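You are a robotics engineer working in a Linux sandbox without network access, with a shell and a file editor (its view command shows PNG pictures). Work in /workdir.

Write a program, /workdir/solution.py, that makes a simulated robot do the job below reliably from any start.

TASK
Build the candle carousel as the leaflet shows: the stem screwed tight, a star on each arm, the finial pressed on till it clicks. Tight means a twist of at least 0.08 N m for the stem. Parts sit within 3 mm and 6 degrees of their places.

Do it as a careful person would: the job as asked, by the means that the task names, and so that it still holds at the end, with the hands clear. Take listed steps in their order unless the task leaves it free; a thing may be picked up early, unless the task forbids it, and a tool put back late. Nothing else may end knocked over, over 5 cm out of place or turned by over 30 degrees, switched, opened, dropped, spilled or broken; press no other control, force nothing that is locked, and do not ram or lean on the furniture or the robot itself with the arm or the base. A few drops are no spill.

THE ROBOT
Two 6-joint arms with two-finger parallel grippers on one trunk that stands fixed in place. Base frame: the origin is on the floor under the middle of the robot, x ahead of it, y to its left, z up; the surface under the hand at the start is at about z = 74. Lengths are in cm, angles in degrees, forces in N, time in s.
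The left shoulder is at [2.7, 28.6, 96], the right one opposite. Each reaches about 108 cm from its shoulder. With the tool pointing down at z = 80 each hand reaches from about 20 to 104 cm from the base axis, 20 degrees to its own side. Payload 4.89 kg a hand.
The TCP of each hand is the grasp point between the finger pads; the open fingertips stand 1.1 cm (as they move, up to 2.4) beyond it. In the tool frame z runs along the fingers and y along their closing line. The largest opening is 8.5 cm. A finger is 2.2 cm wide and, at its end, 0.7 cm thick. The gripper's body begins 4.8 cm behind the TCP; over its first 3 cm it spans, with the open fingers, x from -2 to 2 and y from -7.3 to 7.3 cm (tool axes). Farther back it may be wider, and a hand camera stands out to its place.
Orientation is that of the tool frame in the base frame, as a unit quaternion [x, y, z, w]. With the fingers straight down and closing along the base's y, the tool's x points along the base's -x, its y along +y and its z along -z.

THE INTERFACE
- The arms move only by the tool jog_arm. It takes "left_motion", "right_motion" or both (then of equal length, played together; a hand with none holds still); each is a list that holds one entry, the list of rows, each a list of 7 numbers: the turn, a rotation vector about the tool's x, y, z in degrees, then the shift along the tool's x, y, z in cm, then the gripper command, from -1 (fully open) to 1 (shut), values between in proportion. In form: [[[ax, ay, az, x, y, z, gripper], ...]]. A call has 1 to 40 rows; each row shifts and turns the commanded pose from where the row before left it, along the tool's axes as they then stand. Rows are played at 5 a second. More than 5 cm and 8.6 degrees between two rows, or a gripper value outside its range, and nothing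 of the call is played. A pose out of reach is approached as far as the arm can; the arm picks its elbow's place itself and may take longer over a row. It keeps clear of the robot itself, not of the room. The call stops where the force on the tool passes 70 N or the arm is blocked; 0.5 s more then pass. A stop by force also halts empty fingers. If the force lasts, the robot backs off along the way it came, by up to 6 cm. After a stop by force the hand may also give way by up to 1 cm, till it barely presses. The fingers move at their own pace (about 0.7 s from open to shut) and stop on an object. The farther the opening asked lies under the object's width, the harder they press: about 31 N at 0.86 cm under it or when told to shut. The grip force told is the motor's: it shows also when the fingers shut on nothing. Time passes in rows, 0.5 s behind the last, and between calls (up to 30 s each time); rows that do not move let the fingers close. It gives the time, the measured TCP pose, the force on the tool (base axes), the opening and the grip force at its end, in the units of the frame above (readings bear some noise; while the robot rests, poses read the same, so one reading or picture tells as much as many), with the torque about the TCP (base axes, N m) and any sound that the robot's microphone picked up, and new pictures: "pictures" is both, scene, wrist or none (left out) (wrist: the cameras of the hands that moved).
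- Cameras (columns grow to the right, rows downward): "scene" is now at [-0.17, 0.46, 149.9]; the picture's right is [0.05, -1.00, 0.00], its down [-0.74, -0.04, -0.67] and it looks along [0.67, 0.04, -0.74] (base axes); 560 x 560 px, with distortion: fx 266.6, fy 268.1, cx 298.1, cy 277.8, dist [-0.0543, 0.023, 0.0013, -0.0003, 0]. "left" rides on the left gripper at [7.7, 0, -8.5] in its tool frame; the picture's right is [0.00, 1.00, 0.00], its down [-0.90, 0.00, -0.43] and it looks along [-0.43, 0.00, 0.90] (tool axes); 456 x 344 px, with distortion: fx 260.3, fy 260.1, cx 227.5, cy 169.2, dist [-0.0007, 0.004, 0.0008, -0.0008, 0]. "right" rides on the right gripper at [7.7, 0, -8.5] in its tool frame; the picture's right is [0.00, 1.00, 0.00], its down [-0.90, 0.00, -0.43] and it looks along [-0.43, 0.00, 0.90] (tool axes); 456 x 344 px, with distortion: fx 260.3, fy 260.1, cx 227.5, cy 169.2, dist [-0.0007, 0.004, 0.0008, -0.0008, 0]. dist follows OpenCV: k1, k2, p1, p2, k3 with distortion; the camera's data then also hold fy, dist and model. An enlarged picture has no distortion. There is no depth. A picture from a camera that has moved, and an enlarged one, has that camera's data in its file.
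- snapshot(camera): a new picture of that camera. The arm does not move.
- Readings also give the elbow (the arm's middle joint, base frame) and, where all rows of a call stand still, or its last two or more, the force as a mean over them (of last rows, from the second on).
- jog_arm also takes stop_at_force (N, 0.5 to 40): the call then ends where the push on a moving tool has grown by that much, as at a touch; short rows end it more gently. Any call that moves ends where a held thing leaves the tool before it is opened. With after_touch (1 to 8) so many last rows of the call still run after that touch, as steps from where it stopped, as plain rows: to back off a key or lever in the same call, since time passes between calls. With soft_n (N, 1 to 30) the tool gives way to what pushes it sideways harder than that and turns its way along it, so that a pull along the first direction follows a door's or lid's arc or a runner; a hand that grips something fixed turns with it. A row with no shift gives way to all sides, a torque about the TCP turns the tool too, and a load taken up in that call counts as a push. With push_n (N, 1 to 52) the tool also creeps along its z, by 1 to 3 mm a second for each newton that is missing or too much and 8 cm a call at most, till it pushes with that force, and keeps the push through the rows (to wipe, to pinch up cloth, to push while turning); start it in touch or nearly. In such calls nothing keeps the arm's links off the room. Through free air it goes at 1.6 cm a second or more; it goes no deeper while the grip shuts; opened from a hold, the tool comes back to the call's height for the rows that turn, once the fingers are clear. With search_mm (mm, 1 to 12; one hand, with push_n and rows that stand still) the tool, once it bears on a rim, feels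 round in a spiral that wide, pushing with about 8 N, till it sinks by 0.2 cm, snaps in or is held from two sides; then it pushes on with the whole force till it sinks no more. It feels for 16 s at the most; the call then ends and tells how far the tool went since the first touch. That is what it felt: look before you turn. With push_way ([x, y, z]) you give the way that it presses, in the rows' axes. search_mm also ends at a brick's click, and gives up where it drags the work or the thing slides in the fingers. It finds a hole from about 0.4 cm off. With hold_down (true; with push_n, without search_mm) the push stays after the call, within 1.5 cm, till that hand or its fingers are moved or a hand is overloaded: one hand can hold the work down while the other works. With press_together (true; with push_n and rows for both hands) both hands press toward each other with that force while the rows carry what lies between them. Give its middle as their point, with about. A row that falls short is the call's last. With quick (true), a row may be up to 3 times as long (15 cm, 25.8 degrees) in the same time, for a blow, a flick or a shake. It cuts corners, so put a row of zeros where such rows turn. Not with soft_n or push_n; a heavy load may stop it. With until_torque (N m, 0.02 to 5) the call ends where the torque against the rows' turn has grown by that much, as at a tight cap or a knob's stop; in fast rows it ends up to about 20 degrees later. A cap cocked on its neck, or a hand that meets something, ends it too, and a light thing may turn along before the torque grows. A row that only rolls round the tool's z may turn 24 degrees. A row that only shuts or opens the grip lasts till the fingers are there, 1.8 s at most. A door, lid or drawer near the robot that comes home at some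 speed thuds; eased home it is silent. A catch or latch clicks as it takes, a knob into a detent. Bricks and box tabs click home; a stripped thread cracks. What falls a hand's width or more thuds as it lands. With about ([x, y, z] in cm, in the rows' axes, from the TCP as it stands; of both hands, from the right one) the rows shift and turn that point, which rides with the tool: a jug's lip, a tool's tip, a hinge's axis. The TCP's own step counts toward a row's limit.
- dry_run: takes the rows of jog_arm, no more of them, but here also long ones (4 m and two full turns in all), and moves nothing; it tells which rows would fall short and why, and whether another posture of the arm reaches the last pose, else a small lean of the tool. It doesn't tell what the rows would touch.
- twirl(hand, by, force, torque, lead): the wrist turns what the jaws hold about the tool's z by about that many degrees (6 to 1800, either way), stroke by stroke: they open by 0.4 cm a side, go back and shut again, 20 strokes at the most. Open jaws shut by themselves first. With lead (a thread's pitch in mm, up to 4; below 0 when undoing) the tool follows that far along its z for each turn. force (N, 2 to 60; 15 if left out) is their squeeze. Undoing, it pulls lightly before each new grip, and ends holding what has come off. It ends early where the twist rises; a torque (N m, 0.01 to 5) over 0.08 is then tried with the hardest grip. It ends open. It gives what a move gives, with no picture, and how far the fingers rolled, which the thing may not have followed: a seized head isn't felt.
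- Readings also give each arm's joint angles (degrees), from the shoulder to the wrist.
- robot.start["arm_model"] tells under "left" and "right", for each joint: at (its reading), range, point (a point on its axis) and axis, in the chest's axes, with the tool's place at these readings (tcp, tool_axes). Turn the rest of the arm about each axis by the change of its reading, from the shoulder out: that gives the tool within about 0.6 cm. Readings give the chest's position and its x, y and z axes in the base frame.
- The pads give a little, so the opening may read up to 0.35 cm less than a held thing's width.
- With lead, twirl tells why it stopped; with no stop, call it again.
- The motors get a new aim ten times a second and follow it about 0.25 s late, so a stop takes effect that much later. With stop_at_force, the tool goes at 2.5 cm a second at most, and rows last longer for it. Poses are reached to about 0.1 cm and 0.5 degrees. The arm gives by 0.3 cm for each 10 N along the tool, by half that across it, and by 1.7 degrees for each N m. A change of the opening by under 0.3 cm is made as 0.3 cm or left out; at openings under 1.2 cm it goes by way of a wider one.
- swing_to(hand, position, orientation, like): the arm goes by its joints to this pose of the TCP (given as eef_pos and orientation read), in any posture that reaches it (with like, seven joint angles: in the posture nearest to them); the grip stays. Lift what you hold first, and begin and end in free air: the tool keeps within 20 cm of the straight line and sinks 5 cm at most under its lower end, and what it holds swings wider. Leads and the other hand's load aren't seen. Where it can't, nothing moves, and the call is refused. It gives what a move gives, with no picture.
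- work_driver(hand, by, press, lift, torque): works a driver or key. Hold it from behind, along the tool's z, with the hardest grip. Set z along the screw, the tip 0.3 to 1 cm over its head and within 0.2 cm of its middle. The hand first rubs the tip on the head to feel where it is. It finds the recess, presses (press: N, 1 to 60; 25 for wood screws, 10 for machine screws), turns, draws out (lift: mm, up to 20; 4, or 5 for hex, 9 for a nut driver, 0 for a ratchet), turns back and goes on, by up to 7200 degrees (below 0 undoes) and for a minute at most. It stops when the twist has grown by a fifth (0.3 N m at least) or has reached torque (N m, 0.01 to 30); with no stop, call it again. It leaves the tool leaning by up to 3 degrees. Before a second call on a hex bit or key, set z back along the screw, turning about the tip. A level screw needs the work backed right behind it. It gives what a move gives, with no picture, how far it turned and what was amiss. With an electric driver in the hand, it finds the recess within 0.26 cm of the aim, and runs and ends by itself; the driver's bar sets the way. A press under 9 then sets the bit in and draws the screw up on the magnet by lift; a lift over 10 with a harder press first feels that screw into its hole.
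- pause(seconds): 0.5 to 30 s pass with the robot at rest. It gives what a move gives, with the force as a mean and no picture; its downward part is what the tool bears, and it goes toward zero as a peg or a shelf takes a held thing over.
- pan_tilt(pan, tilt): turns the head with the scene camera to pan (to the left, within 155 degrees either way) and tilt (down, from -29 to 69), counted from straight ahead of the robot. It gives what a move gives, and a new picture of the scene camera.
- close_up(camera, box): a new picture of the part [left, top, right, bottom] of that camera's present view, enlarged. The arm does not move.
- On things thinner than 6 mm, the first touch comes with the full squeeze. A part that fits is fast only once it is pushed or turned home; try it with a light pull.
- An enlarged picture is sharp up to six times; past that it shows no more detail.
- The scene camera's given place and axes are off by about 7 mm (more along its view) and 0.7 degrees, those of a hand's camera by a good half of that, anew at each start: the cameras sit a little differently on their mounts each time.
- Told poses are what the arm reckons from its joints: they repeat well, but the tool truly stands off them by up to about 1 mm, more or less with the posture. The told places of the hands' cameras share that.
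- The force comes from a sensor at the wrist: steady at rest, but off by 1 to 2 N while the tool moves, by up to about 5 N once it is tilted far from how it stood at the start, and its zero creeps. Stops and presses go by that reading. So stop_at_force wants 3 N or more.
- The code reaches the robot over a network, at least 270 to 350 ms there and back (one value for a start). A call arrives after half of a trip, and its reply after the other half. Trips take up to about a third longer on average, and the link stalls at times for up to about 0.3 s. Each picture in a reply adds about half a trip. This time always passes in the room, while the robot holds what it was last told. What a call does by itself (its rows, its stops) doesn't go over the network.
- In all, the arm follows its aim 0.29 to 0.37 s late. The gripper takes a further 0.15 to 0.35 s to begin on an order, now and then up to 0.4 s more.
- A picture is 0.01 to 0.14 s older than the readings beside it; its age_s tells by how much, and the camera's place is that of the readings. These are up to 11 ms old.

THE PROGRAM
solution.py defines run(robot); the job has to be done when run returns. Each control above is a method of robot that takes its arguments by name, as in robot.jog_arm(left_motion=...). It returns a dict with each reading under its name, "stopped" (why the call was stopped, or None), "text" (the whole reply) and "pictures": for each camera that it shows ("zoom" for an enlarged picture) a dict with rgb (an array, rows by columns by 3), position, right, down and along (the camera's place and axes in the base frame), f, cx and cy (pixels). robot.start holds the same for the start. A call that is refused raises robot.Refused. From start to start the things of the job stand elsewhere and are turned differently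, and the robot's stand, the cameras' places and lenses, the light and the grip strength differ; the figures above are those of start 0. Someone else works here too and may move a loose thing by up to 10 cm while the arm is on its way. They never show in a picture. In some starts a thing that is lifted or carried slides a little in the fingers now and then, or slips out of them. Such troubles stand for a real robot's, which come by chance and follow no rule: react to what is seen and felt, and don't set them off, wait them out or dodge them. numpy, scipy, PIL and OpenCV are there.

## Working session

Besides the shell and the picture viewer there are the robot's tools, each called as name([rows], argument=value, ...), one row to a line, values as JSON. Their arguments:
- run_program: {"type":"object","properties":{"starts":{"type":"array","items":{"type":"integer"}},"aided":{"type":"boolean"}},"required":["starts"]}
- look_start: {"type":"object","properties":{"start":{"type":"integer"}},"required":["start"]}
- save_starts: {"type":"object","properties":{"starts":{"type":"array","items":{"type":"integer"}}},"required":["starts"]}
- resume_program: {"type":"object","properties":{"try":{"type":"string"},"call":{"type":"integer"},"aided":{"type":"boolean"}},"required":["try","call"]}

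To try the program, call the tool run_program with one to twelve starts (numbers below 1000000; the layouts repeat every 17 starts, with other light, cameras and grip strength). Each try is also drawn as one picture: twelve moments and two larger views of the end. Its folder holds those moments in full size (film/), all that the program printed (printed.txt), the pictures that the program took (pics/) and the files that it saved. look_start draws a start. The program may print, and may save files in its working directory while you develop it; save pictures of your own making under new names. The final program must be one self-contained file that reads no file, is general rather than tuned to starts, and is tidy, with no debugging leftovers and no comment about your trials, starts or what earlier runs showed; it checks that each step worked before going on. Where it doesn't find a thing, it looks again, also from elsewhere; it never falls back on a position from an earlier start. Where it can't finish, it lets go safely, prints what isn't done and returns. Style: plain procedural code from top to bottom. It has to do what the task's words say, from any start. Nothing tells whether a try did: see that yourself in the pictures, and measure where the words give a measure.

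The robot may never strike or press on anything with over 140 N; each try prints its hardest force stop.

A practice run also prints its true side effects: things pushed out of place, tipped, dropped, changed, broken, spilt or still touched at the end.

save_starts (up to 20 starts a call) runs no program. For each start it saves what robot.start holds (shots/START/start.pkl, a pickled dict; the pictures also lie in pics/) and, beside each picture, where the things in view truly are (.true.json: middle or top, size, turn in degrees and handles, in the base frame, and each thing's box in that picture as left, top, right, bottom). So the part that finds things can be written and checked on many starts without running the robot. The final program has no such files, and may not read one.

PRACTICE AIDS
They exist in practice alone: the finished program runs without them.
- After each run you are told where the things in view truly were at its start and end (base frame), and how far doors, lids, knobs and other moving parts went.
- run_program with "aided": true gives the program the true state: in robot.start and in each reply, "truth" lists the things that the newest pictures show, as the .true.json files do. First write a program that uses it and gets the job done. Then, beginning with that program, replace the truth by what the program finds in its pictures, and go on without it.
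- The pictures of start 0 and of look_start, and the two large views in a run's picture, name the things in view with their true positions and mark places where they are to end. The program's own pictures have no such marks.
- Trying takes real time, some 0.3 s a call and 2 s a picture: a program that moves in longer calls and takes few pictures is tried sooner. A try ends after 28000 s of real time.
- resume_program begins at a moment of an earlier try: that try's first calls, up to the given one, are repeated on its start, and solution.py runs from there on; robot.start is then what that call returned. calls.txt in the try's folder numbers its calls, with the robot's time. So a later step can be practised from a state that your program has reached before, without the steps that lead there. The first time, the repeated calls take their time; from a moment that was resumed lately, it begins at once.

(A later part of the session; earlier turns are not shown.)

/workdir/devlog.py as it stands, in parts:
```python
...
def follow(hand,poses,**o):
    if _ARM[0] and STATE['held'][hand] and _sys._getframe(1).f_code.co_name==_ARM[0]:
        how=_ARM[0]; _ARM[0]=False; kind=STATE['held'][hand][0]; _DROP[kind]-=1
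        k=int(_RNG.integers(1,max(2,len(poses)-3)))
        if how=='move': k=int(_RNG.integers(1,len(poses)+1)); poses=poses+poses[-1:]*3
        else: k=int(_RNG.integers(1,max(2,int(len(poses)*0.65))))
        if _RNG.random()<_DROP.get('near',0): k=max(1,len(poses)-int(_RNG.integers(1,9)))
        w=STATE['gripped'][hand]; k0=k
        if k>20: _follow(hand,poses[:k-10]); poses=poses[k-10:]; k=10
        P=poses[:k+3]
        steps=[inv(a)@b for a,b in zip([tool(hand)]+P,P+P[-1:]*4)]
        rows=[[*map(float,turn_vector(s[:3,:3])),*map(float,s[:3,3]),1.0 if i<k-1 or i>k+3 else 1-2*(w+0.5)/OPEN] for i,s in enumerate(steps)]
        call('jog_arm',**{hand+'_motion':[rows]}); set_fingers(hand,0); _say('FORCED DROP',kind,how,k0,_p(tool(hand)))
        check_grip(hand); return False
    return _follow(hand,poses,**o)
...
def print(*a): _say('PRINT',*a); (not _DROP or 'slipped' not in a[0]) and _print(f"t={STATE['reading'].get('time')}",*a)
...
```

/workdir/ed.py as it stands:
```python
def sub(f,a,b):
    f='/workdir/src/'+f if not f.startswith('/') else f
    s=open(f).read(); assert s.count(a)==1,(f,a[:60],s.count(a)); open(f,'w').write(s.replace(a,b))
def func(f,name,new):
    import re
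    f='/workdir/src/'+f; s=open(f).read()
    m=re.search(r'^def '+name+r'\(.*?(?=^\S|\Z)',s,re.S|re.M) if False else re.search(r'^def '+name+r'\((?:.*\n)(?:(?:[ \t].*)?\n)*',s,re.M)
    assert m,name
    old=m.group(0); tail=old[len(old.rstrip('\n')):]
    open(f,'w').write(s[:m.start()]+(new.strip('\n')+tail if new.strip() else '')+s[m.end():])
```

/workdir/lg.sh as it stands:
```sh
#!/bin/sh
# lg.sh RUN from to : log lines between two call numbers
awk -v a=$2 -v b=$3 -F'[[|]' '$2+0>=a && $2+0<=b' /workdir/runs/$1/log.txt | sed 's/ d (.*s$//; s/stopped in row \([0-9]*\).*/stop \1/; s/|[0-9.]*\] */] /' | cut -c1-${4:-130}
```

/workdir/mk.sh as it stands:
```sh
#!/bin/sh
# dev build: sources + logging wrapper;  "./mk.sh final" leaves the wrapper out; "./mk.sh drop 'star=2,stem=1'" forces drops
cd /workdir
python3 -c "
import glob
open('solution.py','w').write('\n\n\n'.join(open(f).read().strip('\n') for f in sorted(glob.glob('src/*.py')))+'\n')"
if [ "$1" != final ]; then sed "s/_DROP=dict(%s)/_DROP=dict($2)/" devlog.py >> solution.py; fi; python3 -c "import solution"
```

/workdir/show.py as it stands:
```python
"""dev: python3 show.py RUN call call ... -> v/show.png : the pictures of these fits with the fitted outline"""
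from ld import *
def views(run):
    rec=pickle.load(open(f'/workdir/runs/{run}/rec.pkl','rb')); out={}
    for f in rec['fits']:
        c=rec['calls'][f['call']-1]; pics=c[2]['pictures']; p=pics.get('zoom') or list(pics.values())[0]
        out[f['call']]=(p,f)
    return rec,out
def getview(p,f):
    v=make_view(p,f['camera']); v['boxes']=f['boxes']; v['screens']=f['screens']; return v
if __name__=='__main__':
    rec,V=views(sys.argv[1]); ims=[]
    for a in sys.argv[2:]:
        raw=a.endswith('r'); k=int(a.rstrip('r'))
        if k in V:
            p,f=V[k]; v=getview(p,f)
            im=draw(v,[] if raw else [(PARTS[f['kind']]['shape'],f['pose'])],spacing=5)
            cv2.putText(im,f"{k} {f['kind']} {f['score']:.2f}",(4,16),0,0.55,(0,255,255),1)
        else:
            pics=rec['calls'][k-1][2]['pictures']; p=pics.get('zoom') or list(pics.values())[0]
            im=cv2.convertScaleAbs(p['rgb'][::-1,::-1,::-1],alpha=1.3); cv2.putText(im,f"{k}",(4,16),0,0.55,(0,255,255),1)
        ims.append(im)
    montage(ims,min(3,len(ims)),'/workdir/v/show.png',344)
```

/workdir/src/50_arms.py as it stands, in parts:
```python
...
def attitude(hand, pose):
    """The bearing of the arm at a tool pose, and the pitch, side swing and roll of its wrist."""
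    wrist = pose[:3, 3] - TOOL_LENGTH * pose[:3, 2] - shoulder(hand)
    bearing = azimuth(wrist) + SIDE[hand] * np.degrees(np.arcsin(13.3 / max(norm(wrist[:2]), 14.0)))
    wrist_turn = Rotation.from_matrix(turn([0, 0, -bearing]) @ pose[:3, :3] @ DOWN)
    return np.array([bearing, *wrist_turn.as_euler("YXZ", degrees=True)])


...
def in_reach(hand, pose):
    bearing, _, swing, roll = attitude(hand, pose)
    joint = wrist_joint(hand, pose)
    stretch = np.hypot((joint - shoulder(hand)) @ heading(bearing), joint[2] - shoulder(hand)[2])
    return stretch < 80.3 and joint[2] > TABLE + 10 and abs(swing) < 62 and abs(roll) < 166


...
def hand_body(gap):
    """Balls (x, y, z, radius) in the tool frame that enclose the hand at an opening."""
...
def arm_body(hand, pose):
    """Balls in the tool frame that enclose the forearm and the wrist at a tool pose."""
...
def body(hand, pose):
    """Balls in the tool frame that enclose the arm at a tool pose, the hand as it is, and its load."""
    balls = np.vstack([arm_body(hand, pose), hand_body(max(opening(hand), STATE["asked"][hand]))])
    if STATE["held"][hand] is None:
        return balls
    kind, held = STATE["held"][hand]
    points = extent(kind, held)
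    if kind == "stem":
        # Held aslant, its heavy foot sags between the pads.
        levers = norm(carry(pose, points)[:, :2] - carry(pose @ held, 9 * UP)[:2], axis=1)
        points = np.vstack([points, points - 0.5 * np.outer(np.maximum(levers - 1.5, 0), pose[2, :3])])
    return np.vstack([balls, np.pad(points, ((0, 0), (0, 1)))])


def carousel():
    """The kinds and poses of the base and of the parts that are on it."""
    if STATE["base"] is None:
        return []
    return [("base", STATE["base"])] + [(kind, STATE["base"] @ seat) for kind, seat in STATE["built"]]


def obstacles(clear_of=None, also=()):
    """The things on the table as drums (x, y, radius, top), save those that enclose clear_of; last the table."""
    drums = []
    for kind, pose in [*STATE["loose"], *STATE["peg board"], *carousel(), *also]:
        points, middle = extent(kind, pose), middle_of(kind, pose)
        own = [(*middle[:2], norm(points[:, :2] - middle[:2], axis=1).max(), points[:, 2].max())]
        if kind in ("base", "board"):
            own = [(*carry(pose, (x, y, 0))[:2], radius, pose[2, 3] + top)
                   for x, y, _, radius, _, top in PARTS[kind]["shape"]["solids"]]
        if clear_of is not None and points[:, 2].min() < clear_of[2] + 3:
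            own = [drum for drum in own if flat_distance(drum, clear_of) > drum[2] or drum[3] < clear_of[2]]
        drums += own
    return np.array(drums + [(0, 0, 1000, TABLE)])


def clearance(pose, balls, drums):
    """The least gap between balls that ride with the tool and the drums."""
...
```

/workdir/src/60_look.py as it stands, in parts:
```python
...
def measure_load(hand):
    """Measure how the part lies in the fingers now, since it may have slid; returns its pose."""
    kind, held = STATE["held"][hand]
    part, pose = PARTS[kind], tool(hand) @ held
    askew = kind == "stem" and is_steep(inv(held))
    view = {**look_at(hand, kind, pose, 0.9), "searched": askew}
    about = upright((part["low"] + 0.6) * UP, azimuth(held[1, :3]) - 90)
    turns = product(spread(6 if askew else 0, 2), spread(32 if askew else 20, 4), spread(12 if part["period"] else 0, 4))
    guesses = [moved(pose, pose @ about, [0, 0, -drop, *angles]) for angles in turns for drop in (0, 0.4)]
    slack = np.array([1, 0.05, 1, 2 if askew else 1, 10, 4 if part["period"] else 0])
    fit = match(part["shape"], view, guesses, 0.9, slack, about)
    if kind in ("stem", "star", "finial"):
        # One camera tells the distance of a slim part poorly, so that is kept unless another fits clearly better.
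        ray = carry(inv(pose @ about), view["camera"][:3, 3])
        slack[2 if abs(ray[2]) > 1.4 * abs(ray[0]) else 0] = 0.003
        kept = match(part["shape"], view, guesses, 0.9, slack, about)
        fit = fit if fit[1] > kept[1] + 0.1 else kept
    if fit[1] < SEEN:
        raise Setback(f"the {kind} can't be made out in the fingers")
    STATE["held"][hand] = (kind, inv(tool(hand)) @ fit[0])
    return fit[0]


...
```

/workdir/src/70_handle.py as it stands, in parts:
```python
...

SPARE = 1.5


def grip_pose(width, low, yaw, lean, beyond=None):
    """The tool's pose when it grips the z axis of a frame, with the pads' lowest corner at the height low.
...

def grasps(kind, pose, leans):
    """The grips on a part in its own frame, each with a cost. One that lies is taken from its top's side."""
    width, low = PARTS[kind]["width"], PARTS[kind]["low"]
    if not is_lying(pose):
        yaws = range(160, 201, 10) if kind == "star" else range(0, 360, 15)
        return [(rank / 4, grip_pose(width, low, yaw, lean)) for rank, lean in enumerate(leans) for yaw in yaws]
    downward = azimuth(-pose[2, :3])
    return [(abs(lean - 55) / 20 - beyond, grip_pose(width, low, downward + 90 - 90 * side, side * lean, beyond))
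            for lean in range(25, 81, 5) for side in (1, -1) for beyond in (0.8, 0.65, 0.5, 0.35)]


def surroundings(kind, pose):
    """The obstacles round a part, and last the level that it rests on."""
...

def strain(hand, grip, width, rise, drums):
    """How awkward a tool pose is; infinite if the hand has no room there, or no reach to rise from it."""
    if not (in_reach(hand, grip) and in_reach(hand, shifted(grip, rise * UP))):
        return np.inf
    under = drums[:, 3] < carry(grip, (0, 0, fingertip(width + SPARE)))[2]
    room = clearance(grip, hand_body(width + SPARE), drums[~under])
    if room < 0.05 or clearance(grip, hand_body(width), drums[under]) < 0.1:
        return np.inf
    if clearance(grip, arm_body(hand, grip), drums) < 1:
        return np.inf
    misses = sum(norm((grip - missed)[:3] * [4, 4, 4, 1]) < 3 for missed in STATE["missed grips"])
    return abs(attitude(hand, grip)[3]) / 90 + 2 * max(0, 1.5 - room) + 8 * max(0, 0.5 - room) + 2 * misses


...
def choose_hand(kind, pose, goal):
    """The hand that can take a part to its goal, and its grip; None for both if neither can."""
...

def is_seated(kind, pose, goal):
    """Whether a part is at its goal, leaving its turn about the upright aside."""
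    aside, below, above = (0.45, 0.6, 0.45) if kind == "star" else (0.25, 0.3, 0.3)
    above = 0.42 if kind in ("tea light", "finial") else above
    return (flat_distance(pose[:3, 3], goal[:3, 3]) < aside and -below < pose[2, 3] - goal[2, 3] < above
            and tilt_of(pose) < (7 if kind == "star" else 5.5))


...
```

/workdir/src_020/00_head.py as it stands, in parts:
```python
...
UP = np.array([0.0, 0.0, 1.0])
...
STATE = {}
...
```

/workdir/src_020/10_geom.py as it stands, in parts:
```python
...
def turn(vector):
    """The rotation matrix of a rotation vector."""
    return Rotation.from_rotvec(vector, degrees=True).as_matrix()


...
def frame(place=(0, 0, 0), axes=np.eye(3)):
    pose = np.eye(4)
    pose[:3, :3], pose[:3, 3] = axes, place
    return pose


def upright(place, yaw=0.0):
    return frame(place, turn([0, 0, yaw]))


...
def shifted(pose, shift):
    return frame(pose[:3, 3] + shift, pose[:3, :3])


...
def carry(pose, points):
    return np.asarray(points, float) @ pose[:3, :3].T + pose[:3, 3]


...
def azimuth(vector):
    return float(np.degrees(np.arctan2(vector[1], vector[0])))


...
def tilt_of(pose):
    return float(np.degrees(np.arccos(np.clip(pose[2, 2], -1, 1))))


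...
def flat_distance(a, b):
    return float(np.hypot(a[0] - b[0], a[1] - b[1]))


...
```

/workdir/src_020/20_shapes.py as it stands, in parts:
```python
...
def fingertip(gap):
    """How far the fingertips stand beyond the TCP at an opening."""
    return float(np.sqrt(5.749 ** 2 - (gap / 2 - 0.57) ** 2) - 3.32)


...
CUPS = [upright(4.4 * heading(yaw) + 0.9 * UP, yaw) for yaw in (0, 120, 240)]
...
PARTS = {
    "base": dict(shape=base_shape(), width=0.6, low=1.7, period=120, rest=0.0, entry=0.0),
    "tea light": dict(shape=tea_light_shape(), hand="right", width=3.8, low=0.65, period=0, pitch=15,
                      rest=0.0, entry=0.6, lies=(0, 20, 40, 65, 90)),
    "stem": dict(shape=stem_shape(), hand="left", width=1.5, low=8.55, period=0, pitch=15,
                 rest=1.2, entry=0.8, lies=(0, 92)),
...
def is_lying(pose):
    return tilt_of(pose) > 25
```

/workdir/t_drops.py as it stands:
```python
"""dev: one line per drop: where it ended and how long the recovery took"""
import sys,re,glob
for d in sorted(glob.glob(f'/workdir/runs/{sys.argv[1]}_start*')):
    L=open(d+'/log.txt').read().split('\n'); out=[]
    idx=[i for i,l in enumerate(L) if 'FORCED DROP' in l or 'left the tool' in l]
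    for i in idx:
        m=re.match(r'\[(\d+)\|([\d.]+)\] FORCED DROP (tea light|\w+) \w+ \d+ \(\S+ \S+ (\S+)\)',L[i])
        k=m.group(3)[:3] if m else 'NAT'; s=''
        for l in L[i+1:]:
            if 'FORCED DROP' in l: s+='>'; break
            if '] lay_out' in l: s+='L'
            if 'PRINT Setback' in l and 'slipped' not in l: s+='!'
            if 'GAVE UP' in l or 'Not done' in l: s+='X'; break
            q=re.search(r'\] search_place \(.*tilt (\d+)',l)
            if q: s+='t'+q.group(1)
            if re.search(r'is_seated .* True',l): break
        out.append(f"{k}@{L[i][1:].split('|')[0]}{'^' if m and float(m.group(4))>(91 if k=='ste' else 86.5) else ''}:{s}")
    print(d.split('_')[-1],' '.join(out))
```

View /workdir/v/show.png

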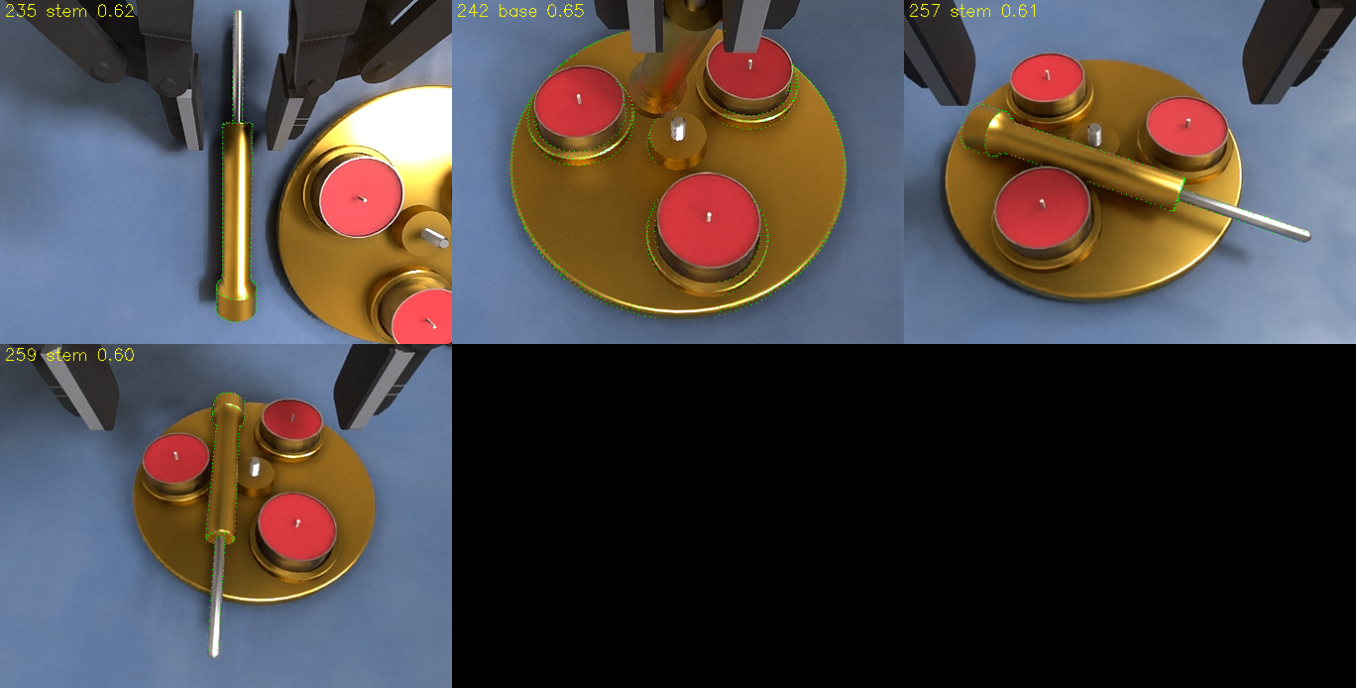

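```bash
cd /workdir && python3 - <<'E'
from ed import *
func('70_handle.py','grasps','''
def grasps(kind, pose, leans):
    """The grips on a part in its own frame, each with a cost. One that lies is taken from its top's side."""
    width, low = PARTS[kind]["width"], PARTS[kind]["low"]
    if not is_lying(pose):
        yaws = range(160, 201, 10) if kind == "star" else range(0, 360, 15)
        return [(rank / 4, grip_pose(width, low, yaw, lean)) for rank, lean in enumerate(leans) for yaw in yaws]
    downward, levels = azimuth(-pose[2, :3]), (6.0, 7.0, 8.0) if kind == "stem" else (low,)
    return [(abs(lean - 55) / 20 - beyond + (level - levels[0]) / 2,
             grip_pose(width, level, downward + 90 - 90 * side, side * lean, beyond))
            for level, lean, side, beyond in product(levels, range(25, 81, 5), (1, -1), (0.8, 0.65, 0.5, 0.35))]
''')
func('70_handle.py','strain','''
def strain(hand, grip, width, rise, drums):
    """How awkward a tool pose is; infinite if the hand has no room there, or no reach to rise from it."""
    if not (in_reach(hand, grip) and in_reach(hand, shifted(grip, rise * UP))):
        return np.inf
    opened, shut = hand_body(width + SPARE), hand_body(width)
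    if clearance(grip, np.vstack([opened, shut]), drums) < 0.07 or clearance(grip, arm_body(hand, grip), drums) < 1:
        return np.inf
    room = clearance(grip, opened, drums[drums[:, 3] > carry(grip, (0, 0, fingertip(width + SPARE)))[2]])
    misses = sum(norm((grip - missed)[:3] * [4, 4, 4, 1]) < 3 for missed in STATE["missed grips"])
    return abs(attitude(hand, grip)[3]) / 90 + 2 * max(0, 1.5 - room) + 8 * max(0, 0.5 - room) + 2 * misses
''')
func('70_handle.py','is_seated','''
def is_seated(kind, pose, goal):
    """Whether a part is at its goal, leaving its turn about the upright aside."""
    aside, below, above = LEEWAY.get(kind, (0.25, 0.3, 0.3))
    return (flat_distance(pose[:3, 3], goal[:3, 3]) < aside and -below < pose[2, 3] - goal[2, 3] < above
            and tilt_of(pose) < (7 if kind == "star" else 5.5))
''')
sub('70_handle.py','''SPARE = 1.5
''','''# How much wider than a part the fingers open for it.
SPARE = 1.5

# How far aside of, below and above its seat a part may seem to be when it is in it.
LEEWAY = {"tea light": (0.5, 0.3, 0.42), "star": (0.45, 0.6, 0.45), "finial": (0.25, 0.3, 0.42)}
''')
sub('50_arms.py','''carry(pose @ held, 9 * UP)[:2], axis=1)''','''carry(pose, 1.8 * UP)[:2], axis=1)''')
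sub('50_arms.py','''    drums = []
    for kind, pose in [*STATE["loose"], *STATE["peg board"], *carousel(), *also]:
''','''    drums, known = [], carousel()
    loose = [(kind, pose) for kind, pose in STATE["loose"]
             if kind != "base" or not known or flat_distance(pose[:3, 3], STATE["base"][:3, 3]) > 2]
    for kind, pose in [*loose, *STATE["peg board"], *known, *also]:
''')
sub('60_look.py','''    about = upright((part["low"] + 0.6) * UP, azimuth(held[1, :3]) - 90)
''','''    about = upright(carry(inv(held), (fingertip(part["width"]) - 0.7) * UP) * UP, azimuth(held[1, :3]) - 90)
''')
E
python3 - <<'E'
from ld import *
B=upright((71.16,-1.96,73.97),-3.6)
STATE.update({'base':B,'built':[('tea light',CUPS[1]),('tea light',CUPS[2]),('stem',frame(1.6*UP))],'loose':[],'peg board':[],'missed grips':[]})
for dz in (0,-0.1,0.5):
    pose=shifted(B@CUPS[0],dz*UP); h,g=choose_hand('tea light',pose,B@CUPS[0]); print(dz,h,None if g is None else attitude(h,pose@g))
STATE['built']=[('tea light',c) for c in CUPS]; STATE['base']=B=upright((71.3,-1.95,73.98),-24.6)
for foot,az in (((76.46,0.49,75.99),189),((80.4,3.25,75.09),-87),((94.3,-0.2,75.1),160),((76.3,24.5,74.95),200),((85,10,75),20)):
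    pose=frame(foot,turn([0,0,az])@turn([0,88.6 if foot[2]>75.5 else 92,0])); t=time.time()
    h,g=choose_hand('stem',pose,B@frame(1.9*UP)); print(foot,h,None if g is None else (attitude(h,pose@g),g[:3,3],np.degrees(np.arcsin(-g[2,0]))),round(time.time()-t,1))
for k in ('tea light','stem','crown','star','fan','finial'):
    g=grip_pose(PARTS[k]['width'],PARTS[k]['low'],0,15); print(k,carry(g,(fingertip(PARTS[k]['width'])-0.7)*UP),PARTS[k]['low']+0.6)
E
```

```text
0 right [ 15.42  13.43  14.96 132.75]
-0.1 None None
0.5 right [ 16.53   9.75  11.46 130.85]
(76.46, 0.49, 75.99) None None 0.5
(80.4, 3.25, 75.09) right (array([  5.34,  -1.76,  36.96, -92.93]), array([-2.03,  0.  , 10.22]), np.float64(55.0)) 0.7
(94.3, -0.2, 75.1) left (array([-17.03, -36.96,  -1.78,  -2.37]), array([-1.73,  0.  ,  8.22]), np.float64(-55.0)) 0.5
(76.3, 24.5, 74.95) left (array([-13.41, -32.17,  19.35,  27.78]), array([-1.88,  0.  ,  8.22]), np.float64(-55.0)) 0.6
(85, 10, 75) None None 0.3
tea light [0.12 0.   1.53] 1.25
stem [0.12 0.   9.43] 9.15
crown [0.12 0.   1.48] 1.2
star [0.12 0.   1.13] 0.85
fan [0.12 0.   2.13] 1.85
finial [0.12 0.   1.18] 0.8999999999999999
```

```bash
cd /workdir && sed -i 's/(fingertip(part\["width"\]) - 0.7) \* UP/(fingertip(part["width"]) - 1) * UP/' src/60_look.py && sed -i 's/k=int(_RNG.integers(1,max(2,int(len(poses)\*0.65))))/k=int(_RNG.integers(_DROP.get("from",1),max(1+_DROP.get("from",1),int(len(poses)*0.65))))/' devlog.py && ./mk.sh drop "stop='place_crown',lift=0,stem=1,**{'from':4}"
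```

```text
(no output)
```

run_program(starts=[7,1,8,2,6,9,10,11,12,13], aided=true)

```text
start 7: the program ran to its end; ended at 420 s after 173 calls; force stops 0; side effects: none; picture: runs/023_start7/film.png
truly, at the start (base frame, cm): carousel base middle [88.9, -5.7, 75.3], turned -114.0 degrees; red tea light middle [75.5, -13.9, 74.7], turned -155.0 degrees; red tea light middle [83.3, -27.4, 74.7], turned -168.0 degrees; red tea light middle [74.5, -35.3, 74.7], turned 165.0 degrees; three-armed crown middle [90.4, 23.1, 76.1], turned -66.0 degrees; star charm middle [93.9, -21.4, 78.9], turned -179.0 degrees; star charm middle [94.1, -28.4, 78.9], turned -179.0 degrees; star charm middle [94.2, -35.4, 78.9], turned -179.0 degrees; fan wheel middle [87.1, 34.7, 76.4], turned -66.0 degrees; stem middle [95.9, 14.6, 82.7], turned -156.0 degrees; finial middle [88.7, -42.3, 75.3], turned 153.0 degrees; peg board middle [91.5, 24.7, 75.4], turned -66.0 degrees; star stand middle [94.2, -28.4, 77.6], turned -89.0 degrees
truly, at the end (base frame, cm): carousel base middle [71.4, -1.9, 75.3], turned -114.0 degrees; red tea light middle [75.4, -3.7, 75.6], turned -150.0 degrees; red tea light middle [67.8, -4.5, 75.6], turned -147.0 degrees; red tea light middle [70.9, 2.4, 75.6], turned -144.0 degrees; three-armed crown middle [90.4, 23.1, 76.1], turned -66.0 degrees; star charm middle [93.9, -21.4, 78.9], turned -179.0 degrees; star charm middle [94.1, -28.4, 78.9], turned -179.0 degrees; star charm middle [94.2, -35.4, 78.9], turned -179.0 degrees; fan wheel middle [87.1, 34.7, 76.4], turned -66.0 degrees; stem middle [71.4, -1.9, 83.2], turned -58.0 degrees; finial middle [88.7, -42.3, 75.3], turned 153.0 degrees; peg board middle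 [91.5, 24.7, 75.4], turned -66.0 degrees; star stand middle [94.2, -28.4, 77.6], turned -89.0 degrees
t=411.8 Not done: the crown, the stars, the fan, the finial
real 656s

start 1: the program ran to its end; ended at 401 s after 173 calls; force stops 0; side effects: none; picture: runs/023_start1/film.png
truly, at the start (base frame, cm): carousel base middle [87.9, -5.4, 75.3], turned -94.0 degrees; red tea light middle [72.3, -13.8, 74.7], turned 173.0 degrees; red tea light middle [85.0, -19.2, 74.7], turned -149.0 degrees; red tea light middle [83.7, -28.8, 74.7], turned 174.0 degrees; three-armed crown middle [89.6, 23.4, 76.1], turned -111.0 degrees; star charm middle [94.5, -18.7, 78.9], turned 180.0 degrees; star charm middle [94.4, -25.7, 78.9], turned 180.0 degrees; star charm middle [94.4, -32.7, 78.9], turned 180.0 degrees; fan wheel middle [95.3, 34.1, 76.4], turned -111.0 degrees; stem middle [87.5, 13.5, 82.7], turned 159.0 degrees; finial middle [94.0, -41.5, 75.3], turned -171.0 degrees
truly, at the end (base frame, cm): carousel base middle [71.3, -2.1, 75.3], turned -94.0 degrees; red tea light middle [69.3, 1.8, 75.6], turned 138.0 degrees; red tea light middle [68.8, -5.8, 75.6], turned -124.0 degrees; red tea light middle [75.7, -2.5, 75.6], turned -160.0 degrees; three-armed crown middle [89.6, 23.4, 76.1], turned -111.0 degrees; star charm middle [94.5, -18.7, 78.9], turned 180.0 degrees; star charm middle [94.4, -25.7, 78.9], turned 180.0 degrees; star charm middle [94.4, -32.7, 78.9], turned 180.0 degrees; fan wheel middle [95.3, 34.1, 76.4], turned -111.0 degrees; stem middle [71.3, -2.1, 83.2], turned 142.0 degrees; finial middle [94.0, -41.5, 75.3], turned -171.0 degrees; peg board middle [91.4, 23.8, 75.4], turned -111.0 degrees; star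 stand middle [94.6, -25.7, 77.6], turned -90.0 degrees
t=392.6 Not done: the crown, the stars, the fan, the finial
real 634s

start 8: the program ran to its end; ended at 627 s after 252 calls; force stops 0; side effects: none; picture: runs/023_start8/film.png
truly, at the start (base frame, cm): carousel base middle [85.4, -4.6, 75.3], turned -91.0 degrees; red tea light middle [79.4, -18.9, 74.7], turned 173.0 degrees; red tea light middle [86.5, -27.0, 74.7], turned 165.0 degrees; red tea light middle [70.6, -21.9, 74.7], turned -149.0 degrees; three-armed crown middle [91.2, 23.5, 76.1], turned -114.0 degrees; star charm middle [99.1, -22.9, 78.9], turned 166.0 degrees; star charm middle [97.4, -29.7, 78.9], turned 166.0 degrees; star charm middle [95.6, -36.5, 78.9], turned 166.0 degrees; fan wheel middle [97.6, 33.8, 76.4], turned -114.0 degrees; stem middle [88.5, 13.7, 82.7], turned 156.0 degrees; finial middle [85.2, -43.2, 75.3], turned -173.0 degrees; peg board middle [93.0, 23.7, 75.4], turned -114.0 degrees
truly, at the end (base frame, cm): carousel base middle [71.2, -2.2, 75.3], turned -92.0 degrees; red tea light middle [69.1, 1.7, 75.6], turned 156.0 degrees; red tea light middle [68.8, -5.8, 75.6], turned 178.0 degrees; red tea light middle [75.6, -2.4, 75.6], turned -159.0 degrees; three-armed crown middle [91.2, 23.5, 76.1], turned -114.0 degrees; star charm middle [99.1, -22.9, 78.9], turned 166.0 degrees; star charm middle [97.4, -29.7, 78.9], turned 166.0 degrees; star charm middle [95.6, -36.5, 78.9], turned 166.0 degrees; fan wheel middle [97.6, 33.8, 76.4], turned -114.0 degrees; stem middle [71.2, -2.2, 83.2], turned 106.0 degrees; finial middle [85.2, -43.2, 75.3], turned -173.0 degrees; peg board middle [93.0, 23.7, 75.4], turned -114.0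 degrees; star stand middle [97.5, -29.8, 77.6], turned -104.0 degrees
t=59.4 Setback: the tea light was not where the fingers came down.
t=322.8 Setback: no grip on the stem is in reach.
t=344.4 Setback: no grip on the stem is in reach.
t=619.6 Not done: the crown, the stars, the fan, the finial
real 992s

start 2: the program ran to its end; ended at 379 s after 167 calls; force stops 0; side effects: none; picture: runs/023_start2/film.png
truly, at the start (base frame, cm): carousel base middle [87.7, -7.7, 75.3], turned -76.0 degrees; red tea light middle [73.9, -14.0, 74.7], turned -162.0 degrees; red tea light middle [76.3, -24.8, 74.7], turned 169.0 degrees; red tea light middle [83.9, -35.4, 74.7], turned 169.0 degrees; three-armed crown middle [92.4, 24.7, 76.1], turned -102.0 degrees; star charm middle [94.1, -24.4, 78.9], turned -169.0 degrees; star charm middle [95.4, -31.3, 78.9], turned -169.0 degrees; star charm middle [96.7, -38.2, 78.9], turned -169.0 degrees; fan wheel middle [96.3, 36.2, 76.4], turned -102.0 degrees; stem middle [91.9, 14.6, 82.7], turned 168.0 degrees; finial middle [76.0, -42.6, 75.3], turned 159.0 degrees; star stand middle [95.6, -31.3, 77.6], turned -79.0 degrees
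truly, at the end (base frame, cm): carousel base middle [71.3, -1.2, 75.3], turned -82.0 degrees; red tea light middle [75.6, -0.7, 75.6], turned -153.0 degrees; red tea light middle [68.6, 2.3, 75.6], turned 162.0 degrees; red tea light middle [69.7, -5.4, 75.6], turned -168.0 degrees; three-armed crown middle [92.4, 24.7, 76.1], turned -102.0 degrees; star charm middle [94.1, -24.4, 78.9], turned -169.0 degrees; star charm middle [95.4, -31.3, 78.9], turned -169.0 degrees; star charm middle [96.7, -38.2, 78.9], turned -169.0 degrees; fan wheel middle [96.3, 36.2, 76.4], turned -102.0 degrees; stem middle [71.3, -1.2, 83.2], turned 175.0 degrees; finial middle [76.0, -42.6, 75.3], turned 159.0 degrees; peg board middle [94.1, 25.4, 75.4], turned -102.0 degrees; star stand middle [95.6, -31.3, 77.6], turned -79.0 degrees
t=372.1 Not done: the crown, the stars, the fan, the finial
real 620s

start 6: the program ran to its end; ended at 838 s after 370 calls; force stops 0; side effects: none; picture: runs/023_start6/film.png
truly, at the start (base frame, cm): carousel base middle [87.1, -4.4, 75.3], turned -65.0 degrees; red tea light middle [81.9, -18.1, 74.7], turned -161.0 degrees; red tea light middle [77.0, -24.5, 74.7], turned -174.0 degrees; red tea light middle [84.0, -24.6, 74.7], turned -158.0 degrees; three-armed crown middle [82.8, 19.8, 76.1], turned -96.0 degrees; star charm middle [93.8, -28.7, 78.9], turned -175.0 degrees; star charm middle [94.5, -35.6, 78.9], turned -175.0 degrees; star charm middle [95.1, -42.6, 78.9], turned -175.0 degrees; fan wheel middle [85.7, 31.5, 76.4], turned -96.0 degrees; stem middle [83.3, 9.6, 82.7], turned 174.0 degrees; finial middle [77.0, -29.3, 75.3], turned 168.0 degrees; peg board middle [84.5, 20.6, 75.4], turned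 -96.0 degrees; star stand middle [94.6, -35.6, 77.6], turned -85.0 degrees
truly, at the end (base frame, cm): carousel base middle [71.3, -1.9, 75.3], turned -64.0 degrees; red tea light middle [67.7, 0.6, 75.6], turned -165.0 degrees; red tea light middle [71.1, -6.4, 75.6], turned 166.0 degrees; red tea light middle [75.3, 0.0, 75.6], turned -117.0 degrees; three-armed crown middle [82.8, 19.8, 76.1], turned -96.0 degrees; star charm middle [93.8, -28.7, 78.9], turned -175.0 degrees; star charm middle [94.5, -35.7, 78.9], turned -175.0 degrees; star charm middle [95.1, -42.6, 78.9], turned -175.0 degrees; fan wheel middle [85.7, 31.5, 76.4], turned -96.0 degrees; stem middle [69.3, -22.1, 74.8], turned -88.0 degrees; finial middle [77.0, -29.3, 75.3], turned 168.0 degrees; peg board middle [84.5, 20.6, 75.4], turned -96.0 degrees; star stand middle [94.6, -35.7, 77.6], turned -85.0 degrees
t=361.5 Setback: the stem was not found.
t=392.9 Setback: no grip on the stem is in reach.
t=517.4 Setback: the stem was not where the fingers came down.
t=650.0 Setback: the stem did not stay where it was laid.
t=830.8 Setback: the stem was not found.
t=830.8 Not done: the stem, the crown, the stars, the fan, the finial
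real 1314s

start 9: the program ran to its end; ended at 416 s after 180 calls; force stops 0; side effects: none; picture: runs/023_start9/film.png
truly, at the start (base frame, cm): carousel base middle [89.3, -8.0, 75.3], turned -90.0 degrees; red tea light middle [74.0, -16.4, 74.7], turned -153.0 degrees; red tea light middle [83.7, -27.4, 74.7], turned 150.0 degrees; red tea light middle [75.0, -27.4, 74.7], turned -150.0 degrees; three-armed crown middle [89.7, 19.5, 76.1], turned -66.0 degrees; star charm middle [94.9, -21.5, 78.9], turned 178.0 degrees; star charm middle [94.7, -28.5, 78.9], turned 178.0 degrees; star charm middle [94.5, -35.5, 78.9], turned 178.0 degrees; fan wheel middle [86.3, 31.1, 76.4], turned -66.0 degrees; stem middle [95.3, 11.0, 82.7], turned -156.0 degrees; finial middle [80.8, -44.6, 75.3], turned -179.0 degrees; peg board middle [90.8, 21.0, 75.4], turned -66.0 degrees
truly, at the end (base frame, cm): carousel base middle [71.3, -2.0, 75.3], turned -90.0 degrees; red tea light middle [75.7, -2.0, 75.6], turned -152.0 degrees; red tea light middle [69.1, -5.9, 75.6], turned 166.0 degrees; red tea light middle [69.0, 1.7, 75.6], turned -164.0 degrees; three-armed crown middle [89.7, 19.5, 76.1], turned -66.0 degrees; star charm middle [94.9, -21.5, 78.9], turned 178.0 degrees; star charm middle [94.7, -28.5, 78.9], turned 178.0 degrees; star charm middle [94.5, -35.5, 78.9], turned 178.0 degrees; fan wheel middle [86.3, 31.1, 76.4], turned -66.0 degrees; stem middle [71.3, -2.0, 83.2], turned -45.0 degrees; finial middle [80.8, -44.6, 75.3], turned -179.0 degrees; peg board middle [90.8, 21.0, 75.4], turned -66.0 degrees; star stand middle [94.9, -28.5, 77.6], turned -92.0 degrees
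t=408.6 Not done: the crown, the stars, the fan, the finial
real 671s

start 10: the program ran to its end; ended at 502 s after 222 calls; force stops 0; side effects: none; picture: runs/023_start10/film.png
truly, at the start (base frame, cm): carousel base middle [90.9, -7.8, 75.3], turned -89.0 degrees; red tea light middle [74.7, -11.7, 74.7], turned -170.0 degrees; red tea light middle [83.5, -23.1, 74.7], turned 166.0 degrees; red tea light middle [83.9, -34.6, 74.7], turned 169.0 degrees; three-armed crown middle [77.1, 20.4, 76.1], turned -65.0 degrees; star charm middle [93.2, -27.3, 78.9], turned -179.0 degrees; star charm middle [93.3, -34.3, 78.9], turned -179.0 degrees; star charm middle [93.4, -41.3, 78.9], turned -179.0 degrees; fan wheel middle [73.5, 31.9, 76.4], turned -65.0 degrees; stem middle [82.8, 12.0, 82.7], turned -155.0 degrees; finial middle [78.9, -34.4, 75.3], turned -165.0 degrees; peg board middle [78.2, 22.0, 75.4], turned -65.0 degrees
truly, at the end (base frame, cm): carousel base middle [71.0, 0.4, 75.3], turned -90.0 degrees; red tea light middle [75.4, 0.4, 75.6], turned -170.0 degrees; red tea light middle [68.8, 4.3, 75.6], turned 156.0 degrees; red tea light middle [68.9, -3.5, 75.6], turned -175.0 degrees; three-armed crown middle [77.1, 20.4, 76.1], turned -65.0 degrees; star charm middle [93.2, -27.3, 78.9], turned -179.0 degrees; star charm middle [93.3, -34.3, 78.9], turned -179.0 degrees; star charm middle [93.4, -41.3, 78.9], turned -179.0 degrees; fan wheel middle [73.5, 31.9, 76.4], turned -65.0 degrees; stem middle [71.0, 0.4, 83.2], turned -173.0 degrees; finial middle [78.9, -34.4, 75.3], turned -165.0 degrees; peg board middle [78.2, 22.0, 75.4], turned -65.0 degrees; star stand middle [93.5, -34.3, 77.6], turned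 -89.0 degrees
t=93.6 Setback: the tea light was not where the fingers came down.
t=494.6 Not done: the crown, the stars, the fan, the finial
real 798s

start 11: the program ran to its end; ended at 398 s after 171 calls; force stops 0; side effects: none; picture: runs/023_start11/film.png
truly, at the start (base frame, cm): carousel base middle [85.5, -5.9, 75.3], turned -57.0 degrees; red tea light middle [79.8, -21.2, 74.7], turned 169.0 degrees; red tea light middle [77.2, -28.8, 74.7], turned 170.0 degrees; red tea light middle [85.3, -39.5, 74.7], turned -172.0 degrees; three-armed crown middle [88.5, 19.3, 76.1], turned -101.0 degrees; star charm middle [93.4, -24.4, 78.9], turned -178.0 degrees; star charm middle [93.6, -31.4, 78.9], turned -178.0 degrees; star charm middle [93.9, -38.4, 78.9], turned -178.0 degrees; fan wheel middle [92.4, 30.8, 76.4], turned -101.0 degrees; stem middle [88.1, 9.2, 82.7], turned 169.0 degrees; finial middle [79.4, -40.6, 75.3], turned 169.0 degrees; peg board middle [90.3, 20.0, 75.4], turned -101.0 degrees
truly, at the end (base frame, cm): carousel base middle [71.3, -2.1, 75.3], turned -57.0 degrees; red tea light middle [71.5, -6.5, 75.6], turned -144.0 degrees; red tea light middle [75.0, 0.3, 75.6], turned -172.0 degrees; red tea light middle [67.4, 0.0, 75.6], turned -140.0 degrees; three-armed crown middle [88.5, 19.3, 76.1], turned -101.0 degrees; star charm middle [93.4, -24.4, 78.9], turned -178.0 degrees; star charm middle [93.6, -31.4, 78.9], turned -178.0 degrees; star charm middle [93.9, -38.4, 78.9], turned -178.0 degrees; fan wheel middle [92.4, 30.8, 76.4], turned -101.0 degrees; stem middle [71.3, -2.1, 83.2], turned 173.0 degrees; finial middle [79.4, -40.6, 75.3], turned 169.0 degrees; peg board middle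 [90.3, 20.0, 75.4], turned -101.0 degrees; star stand middle [93.8, -31.4, 77.6], turned -88.0 degrees
t=389.5 Not done: the crown, the stars, the fan, the finial
real 618s

start 12: the program ran to its end; ended at 388 s after 162 calls; force stops 0; side effects: none; picture: runs/023_start12/film.png
truly, at the start (base frame, cm): carousel base middle [89.8, -5.5, 75.3], turned -65.0 degrees; red tea light middle [82.3, -20.0, 74.7], turned 159.0 degrees; red tea light middle [76.6, -26.8, 74.7], turned -174.0 degrees; red tea light middle [76.8, -37.3, 74.7], turned -148.0 degrees; three-armed crown middle [82.7, 23.7, 76.1], turned -91.0 degrees; star charm middle [91.5, -21.2, 78.9], turned -169.0 degrees; star charm middle [92.8, -28.1, 78.9], turned -169.0 degrees; star charm middle [94.2, -35.0, 78.9], turned -169.0 degrees; fan wheel middle [84.5, 35.7, 76.4], turned -91.0 degrees; stem middle [84.1, 13.7, 82.7], turned 179.0 degrees; finial middle [88.8, -42.7, 75.3], turned -155.0 degrees; peg board middle [84.3, 24.7, 75.4], turned -91.0 degrees
truly, at the end (base frame, cm): carousel base middle [71.2, -2.1, 75.3], turned -70.0 degrees; red tea light middle [70.5, -6.5, 75.6], turned -166.0 degrees; red tea light middle [75.3, -0.6, 75.6], turned -153.0 degrees; red tea light middle [67.8, 0.7, 75.6], turned -142.0 degrees; three-armed crown middle [82.7, 23.7, 76.1], turned -91.0 degrees; star charm middle [91.5, -21.2, 78.9], turned -169.0 degrees; star charm middle [92.8, -28.1, 78.9], turned -169.0 degrees; star charm middle [94.2, -35.0, 78.9], turned -169.0 degrees; fan wheel middle [84.5, 35.7, 76.4], turned -91.0 degrees; stem middle [71.2, -2.1, 83.2], turned 157.0 degrees; finial middle [88.8, -42.7, 75.3], turned -155.0 degrees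; peg board middle [84.3, 24.7, 75.4], turned -91.0 degrees; star stand middle [93.0, -28.1, 77.6], turned -79.0 degrees
t=379.7 Not done: the crown, the stars, the fan, the finial
real 595s

start 13: the program ran to its end; ended at 381 s after 170 calls; force stops 0; side effects: none; picture: runs/023_start13/film.png
truly, at the start (base frame, cm): carousel base middle [86.5, -4.1, 75.3], turned -69.0 degrees; red tea light middle [71.8, -10.0, 74.7], turned -161.0 degrees; red tea light middle [78.2, -27.3, 74.7], turned 143.0 degrees; red tea light middle [82.1, -35.6, 74.7], turned 158.0 degrees; three-armed crown middle [89.2, 24.1, 76.1], turned -101.0 degrees; star charm middle [94.1, -26.3, 78.9], turned -175.0 degrees; star charm middle [94.8, -33.2, 78.9], turned -175.0 degrees; star charm middle [95.4, -40.2, 78.9], turned -175.0 degrees; fan wheel middle [93.1, 35.5, 76.4], turned -101.0 degrees; stem middle [88.8, 14.0, 82.7], turned 169.0 degrees; finial middle [84.9, -45.5, 75.3], turned 152.0 degrees; peg board middle [91.0, 24.7, 75.4], turned -101.0 degrees; star stand middle [94.9, -33.2, 77.6], turned -85.0 degrees
truly, at the end (base frame, cm): carousel base middle [72.5, 1.2, 75.3], turned -69.0 degrees; red tea light middle [76.6, 2.6, 75.6], turned 174.0 degrees; red tea light middle [69.1, 3.9, 75.6], turned 149.0 degrees; red tea light middle [71.7, -3.2, 75.6], turned -166.0 degrees; three-armed crown middle [89.2, 24.1, 76.1], turned -101.0 degrees; star charm middle [94.1, -26.3, 78.9], turned -175.0 degrees; star charm middle [94.8, -33.2, 78.9], turned -175.0 degrees; star charm middle [95.4, -40.2, 78.9], turned -175.0 degrees; fan wheel middle [93.1, 35.5, 76.4], turned -101.0 degrees; stem middle [72.5, 1.2, 83.2],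 turned 166.0 degrees; finial middle [84.9, -45.5, 75.3], turned 152.0 degrees; peg board middle [91.0, 24.7, 75.4], turned -101.0 degrees; star stand middle [94.9, -33.2, 77.6], turned -85.0 degrees
t=373.6 Not done: the crown, the stars, the fan, the finial
real 628s
```

```bash
cd /workdir && python3 t_drops.py 023; F="recognise\|search_place tea\|search_place stem\|choose_hand\|survey\|is_seated\|home_in\|choose_grasp stem none"; ./lg.sh 023_start6 95 370 110 | grep -v "$F" | cut -c1-105 | head -90
```

```text
start1 ste@104:t0
start10 ste@120:t0
start11 ste@103:t0
start12 ste@93:t0
start13 ste@102:t0
start2 ste@100:t0
start6 ste@98:!t91!t91!t91L!!X
start7 ste@100:t92
start8 ste@139:t90t91L!t93!t92
start9 ste@107:t92
[95] set_fingers 0.0 -> 1.49 F(0.9 0.4 0.3)
[98] set_fingers 0.0 -> 0.0 F(0.8 0.1 0.0)
[98] FORCED DROP stem travel 8 (73.03 0.17 89.44) yaw 161.5 tilt 165.0
[99] set_fingers 2.5 -> 2.48 F(0.6 0.0 -0.1)
[100] PRINT Setback: the stem slipped out of the fingers.
[104] changed_places (99.6 -23.2) (94.8 -23.6) (90.4 -24.8) (89.6 12.8) (85.6 10.4)
[106] sight stem 0.19 (70.65 -1.63 75.91) yaw 25.9 tilt 4.3
[113] search_place None right
[119] search_place None right
[125] search_place None right
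[128] search_place None left
[130] search_place None left
[132] search_place None left
[135] choose_grasp stem att (-7 -15 2 7) lean 15
[137] sight stem 0.09 (82.48 21.04 75.19) yaw -0.0 tilt 0.0
[139] search_place None left
[142] choose_grasp stem att (4 -20 -1 -4) lean 20
[145] sight stem 0.19 (96.83 -23.24 75.19) yaw -0.0 tilt 0.2
[151] search_place None right
[155] choose_grasp stem att (-7 -15 2 7) lean 15
[157] sight stem 0.09 (82.49 21.07 75.20) yaw -0.0 tilt 0.0
[159] search_place None left
[162] choose_grasp stem att (3 -20 -1 -3) lean 20
[165] sight stem 0.16 (96.82 -23.70 75.18) yaw 0.0 tilt 0.0
[171] search_place None right
[171] PRINT Setback: the stem was not found.
[176] changed_places (99.6 -23.2) (93.2 -24.0) (88.4 -24.4) (90.0 13.6) (86.0 11.2)
[178] sight stem 0.19 (70.53 -1.58 75.91) yaw 25.9 tilt 3.8
[185] search_place (100.97 -23.32 75.13) yaw 84.5 tilt 91.8 right
[185] any_grip none
[185] PRINT Setback: no grip on the stem is in reach.
[189] choose_grasp stem att (-7 -15 2 7) lean 15
[191] sight stem 0.09 (82.40 21.00 75.20) yaw -0.0 tilt 0.1
[193] search_place None left
[196] choose_grasp stem att (4 -20 -1 -4) lean 20
[199] sight stem 0.19 (96.87 -23.44 75.17) yaw -0.0 tilt 0.0
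[205] search_place None right
[209] choose_grasp stem att (-7 -15 2 7) lean 15
[211] sight stem 0.10 (82.48 21.03 75.19) yaw -0.0 tilt 0.0
[213] search_place None left
[216] choose_grasp stem att (3 -20 -1 -3) lean 20
[219] sight stem 0.15 (96.78 -23.66 75.20) yaw 0.0 tilt 0.3
[225] search_place None right
[230] changed_places (99.6 -23.2) (93.2 -24.0) (89.2 12.4) (88.4 -24.4) (98.4 -18.8)
[236] search_place (100.94 -23.33 75.12) yaw 84.5 tilt 91.9 right
[236] any_grip stem att (3 -15 0 1) w 1.5 at (-2.20 -0.40 2.56)
[236] choose_grasp stem att (6 -37 -1 -1) lean -55
[239] sight stem 0.60 (101.24 -23.23 74.96) yaw 84.9 tilt 91.9
[241] set_fingers 0.0 -> 2.15 F(-1.0 -1.0 -1.0)
[242] set_fingers 3.0 -> 3.0 F(-1.2 -1.0 -1.1)
[243] PRINT Setback: the stem was not where the fingers came down.
[248] changed_places (100.0 -23.2) (94.0 -24.0) (89.2 -24.4) (89.6 12.8) (85.6 10.4)
[254] search_place None right
[260] search_place None right
[266] search_place None right
[269] search_place None left
[271] search_place None left
[278] search_place (100.99 -23.35 75.13) yaw -80.6 tilt 91.9 right
[278] any_grip stem att (3 -15 0 1) w 1.5 at (-2.11 0.80 3.25)
[278] choose_grasp stem att (6 -37 -1 -2) lean -55
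[281] sight stem 0.61 (101.03 -23.32 75.11) yaw -79.7 tilt 92.1
[282] set_fingers 0.0 -> 1.49 F(-1.0 -1.2 -0.5)
[284] jog_arm r (73.45 -21.83 77.19) F (-0.7 -0.4 -0.8) gap 1.49 stop 9
[285] set_fingers 2.5 -> 2.51 F(-0.8 -0.2 -1.4)
[292] search_place None right
[292] lay_out None
[292] PRINT Setback: the stem did not stay where it was laid.
[297] changed_places (75.2 -21.6) (70.4 -22.0) (89.6 12.4) (65.6 -22.4) (99.6 -28.4)
[303] search_place None right
[309] search_place None right
[312] search_place None left
[319] search_place None right
[321] search_place None right
[327] search_place None right
[331] choose_grasp stem att (-7 -15 2 7) lean 15
[333] sight stem 0.11 (82.73 21.05 75.19) yaw -0.0 tilt 0.1
[335] search_place None left
[338] choose_grasp stem att (6 -15 -2 -6) lean 15
[341] sight stem 0.19 (73.00 -22.07 75.17) yaw 0.0 tilt 0.1
[347] search_place None right
[351] choose_grasp stem att (-7 -15 2 7) lean 15
[353] sight stem 0.09 (82.46 20.99 75.19) yaw -0.0 tilt 0.1
[355] search_place None left
[358] choose_grasp stem att (6 -15 -2 -6) lean 15
[361] sight stem 0.19 (73.03 -22.02 75.18) yaw 0.0 tilt 0.1
[367] search_place None right
[367] PRINT Setback: the stem was not found.
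[367] PRINT Not done: the stem, the crown, the stars, the fan, the finial
```

```bash
cd /workdir && ./lg.sh 023_start6 286 310 110; python3 show.py 023_start6 288 290 292 299 301 303
```

```text
[288] recognise stem 0.62 (78.07 -21.47 73.96) yaw 79.8 tilt 93.9
[288] recognise stem 0.49 (78.06 -21.47 73.93) yaw 80.4 tilt 93.0
[290] search_place stem 0.49 (77.41 -22.29 73.54) yaw 82.4 tilt 92.4
[292] search_place stem 0.25 (77.44 -20.50 73.37) yaw 81.0 tilt 92.5
[292] search_place stem 0.31 (77.27 -21.32 74.33) yaw 69.0 tilt 96.1
[292] search_place stem 0.55 (77.15 -21.42 74.93) yaw 60.8 tilt 97.3
[292] search_place None right
[292] lay_out None
[292] PRINT Setback: the stem did not stay where it was laid.
[297] changed_places (75.2 -21.6) (70.4 -22.0) (89.6 12.4) (65.6 -22.4) (99.6 -28.4)
[297] survey sta(95.1 -42.6) sta(94.4 -35.6) sta(93.7 -28.6) bas(71.6 -1.2) fan(85.6 31.2) ste(84.4 19.6) cro(
[299] recognise stem 0.56 (77.28 -21.58 74.63) yaw 1.8 tilt 105.6
[299] recognise stem 0.45 (77.38 -21.51 74.28) yaw 37.2 tilt 107.5
[301] search_place stem 0.28 (78.22 -23.64 73.84) yaw 36.0 tilt 108.1
[303] search_place stem 0.20 (77.87 -20.80 74.57) yaw 38.2 tilt 106.8
[303] search_place stem 0.21 (77.69 -22.03 74.86) yaw 35.1 tilt 109.0
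[303] search_place stem 0.21 (78.02 -20.68 74.53) yaw 40.7 tilt 105.6
[303] search_place None right
[305] recognise stem 0.62 (78.10 -21.48 73.96) yaw 83.4 tilt 94.9
[305] recognise stem 0.52 (78.01 -21.48 74.04) yaw 82.1 tilt 94.4
[307] search_place stem 0.51 (77.95 -21.93 74.26) yaw 86.7 tilt 92.8
[309] search_place stem 0.41 (77.67 -19.50 71.61) yaw 82.6 tilt 93.7
[309] search_place stem 0.15 (77.78 -19.77 72.06) yaw 89.6 tilt 93.0
[309] search_place stem 0.38 (77.62 -19.71 71.09) yaw 89.6 tilt 91.7
[309] search_place None right
```

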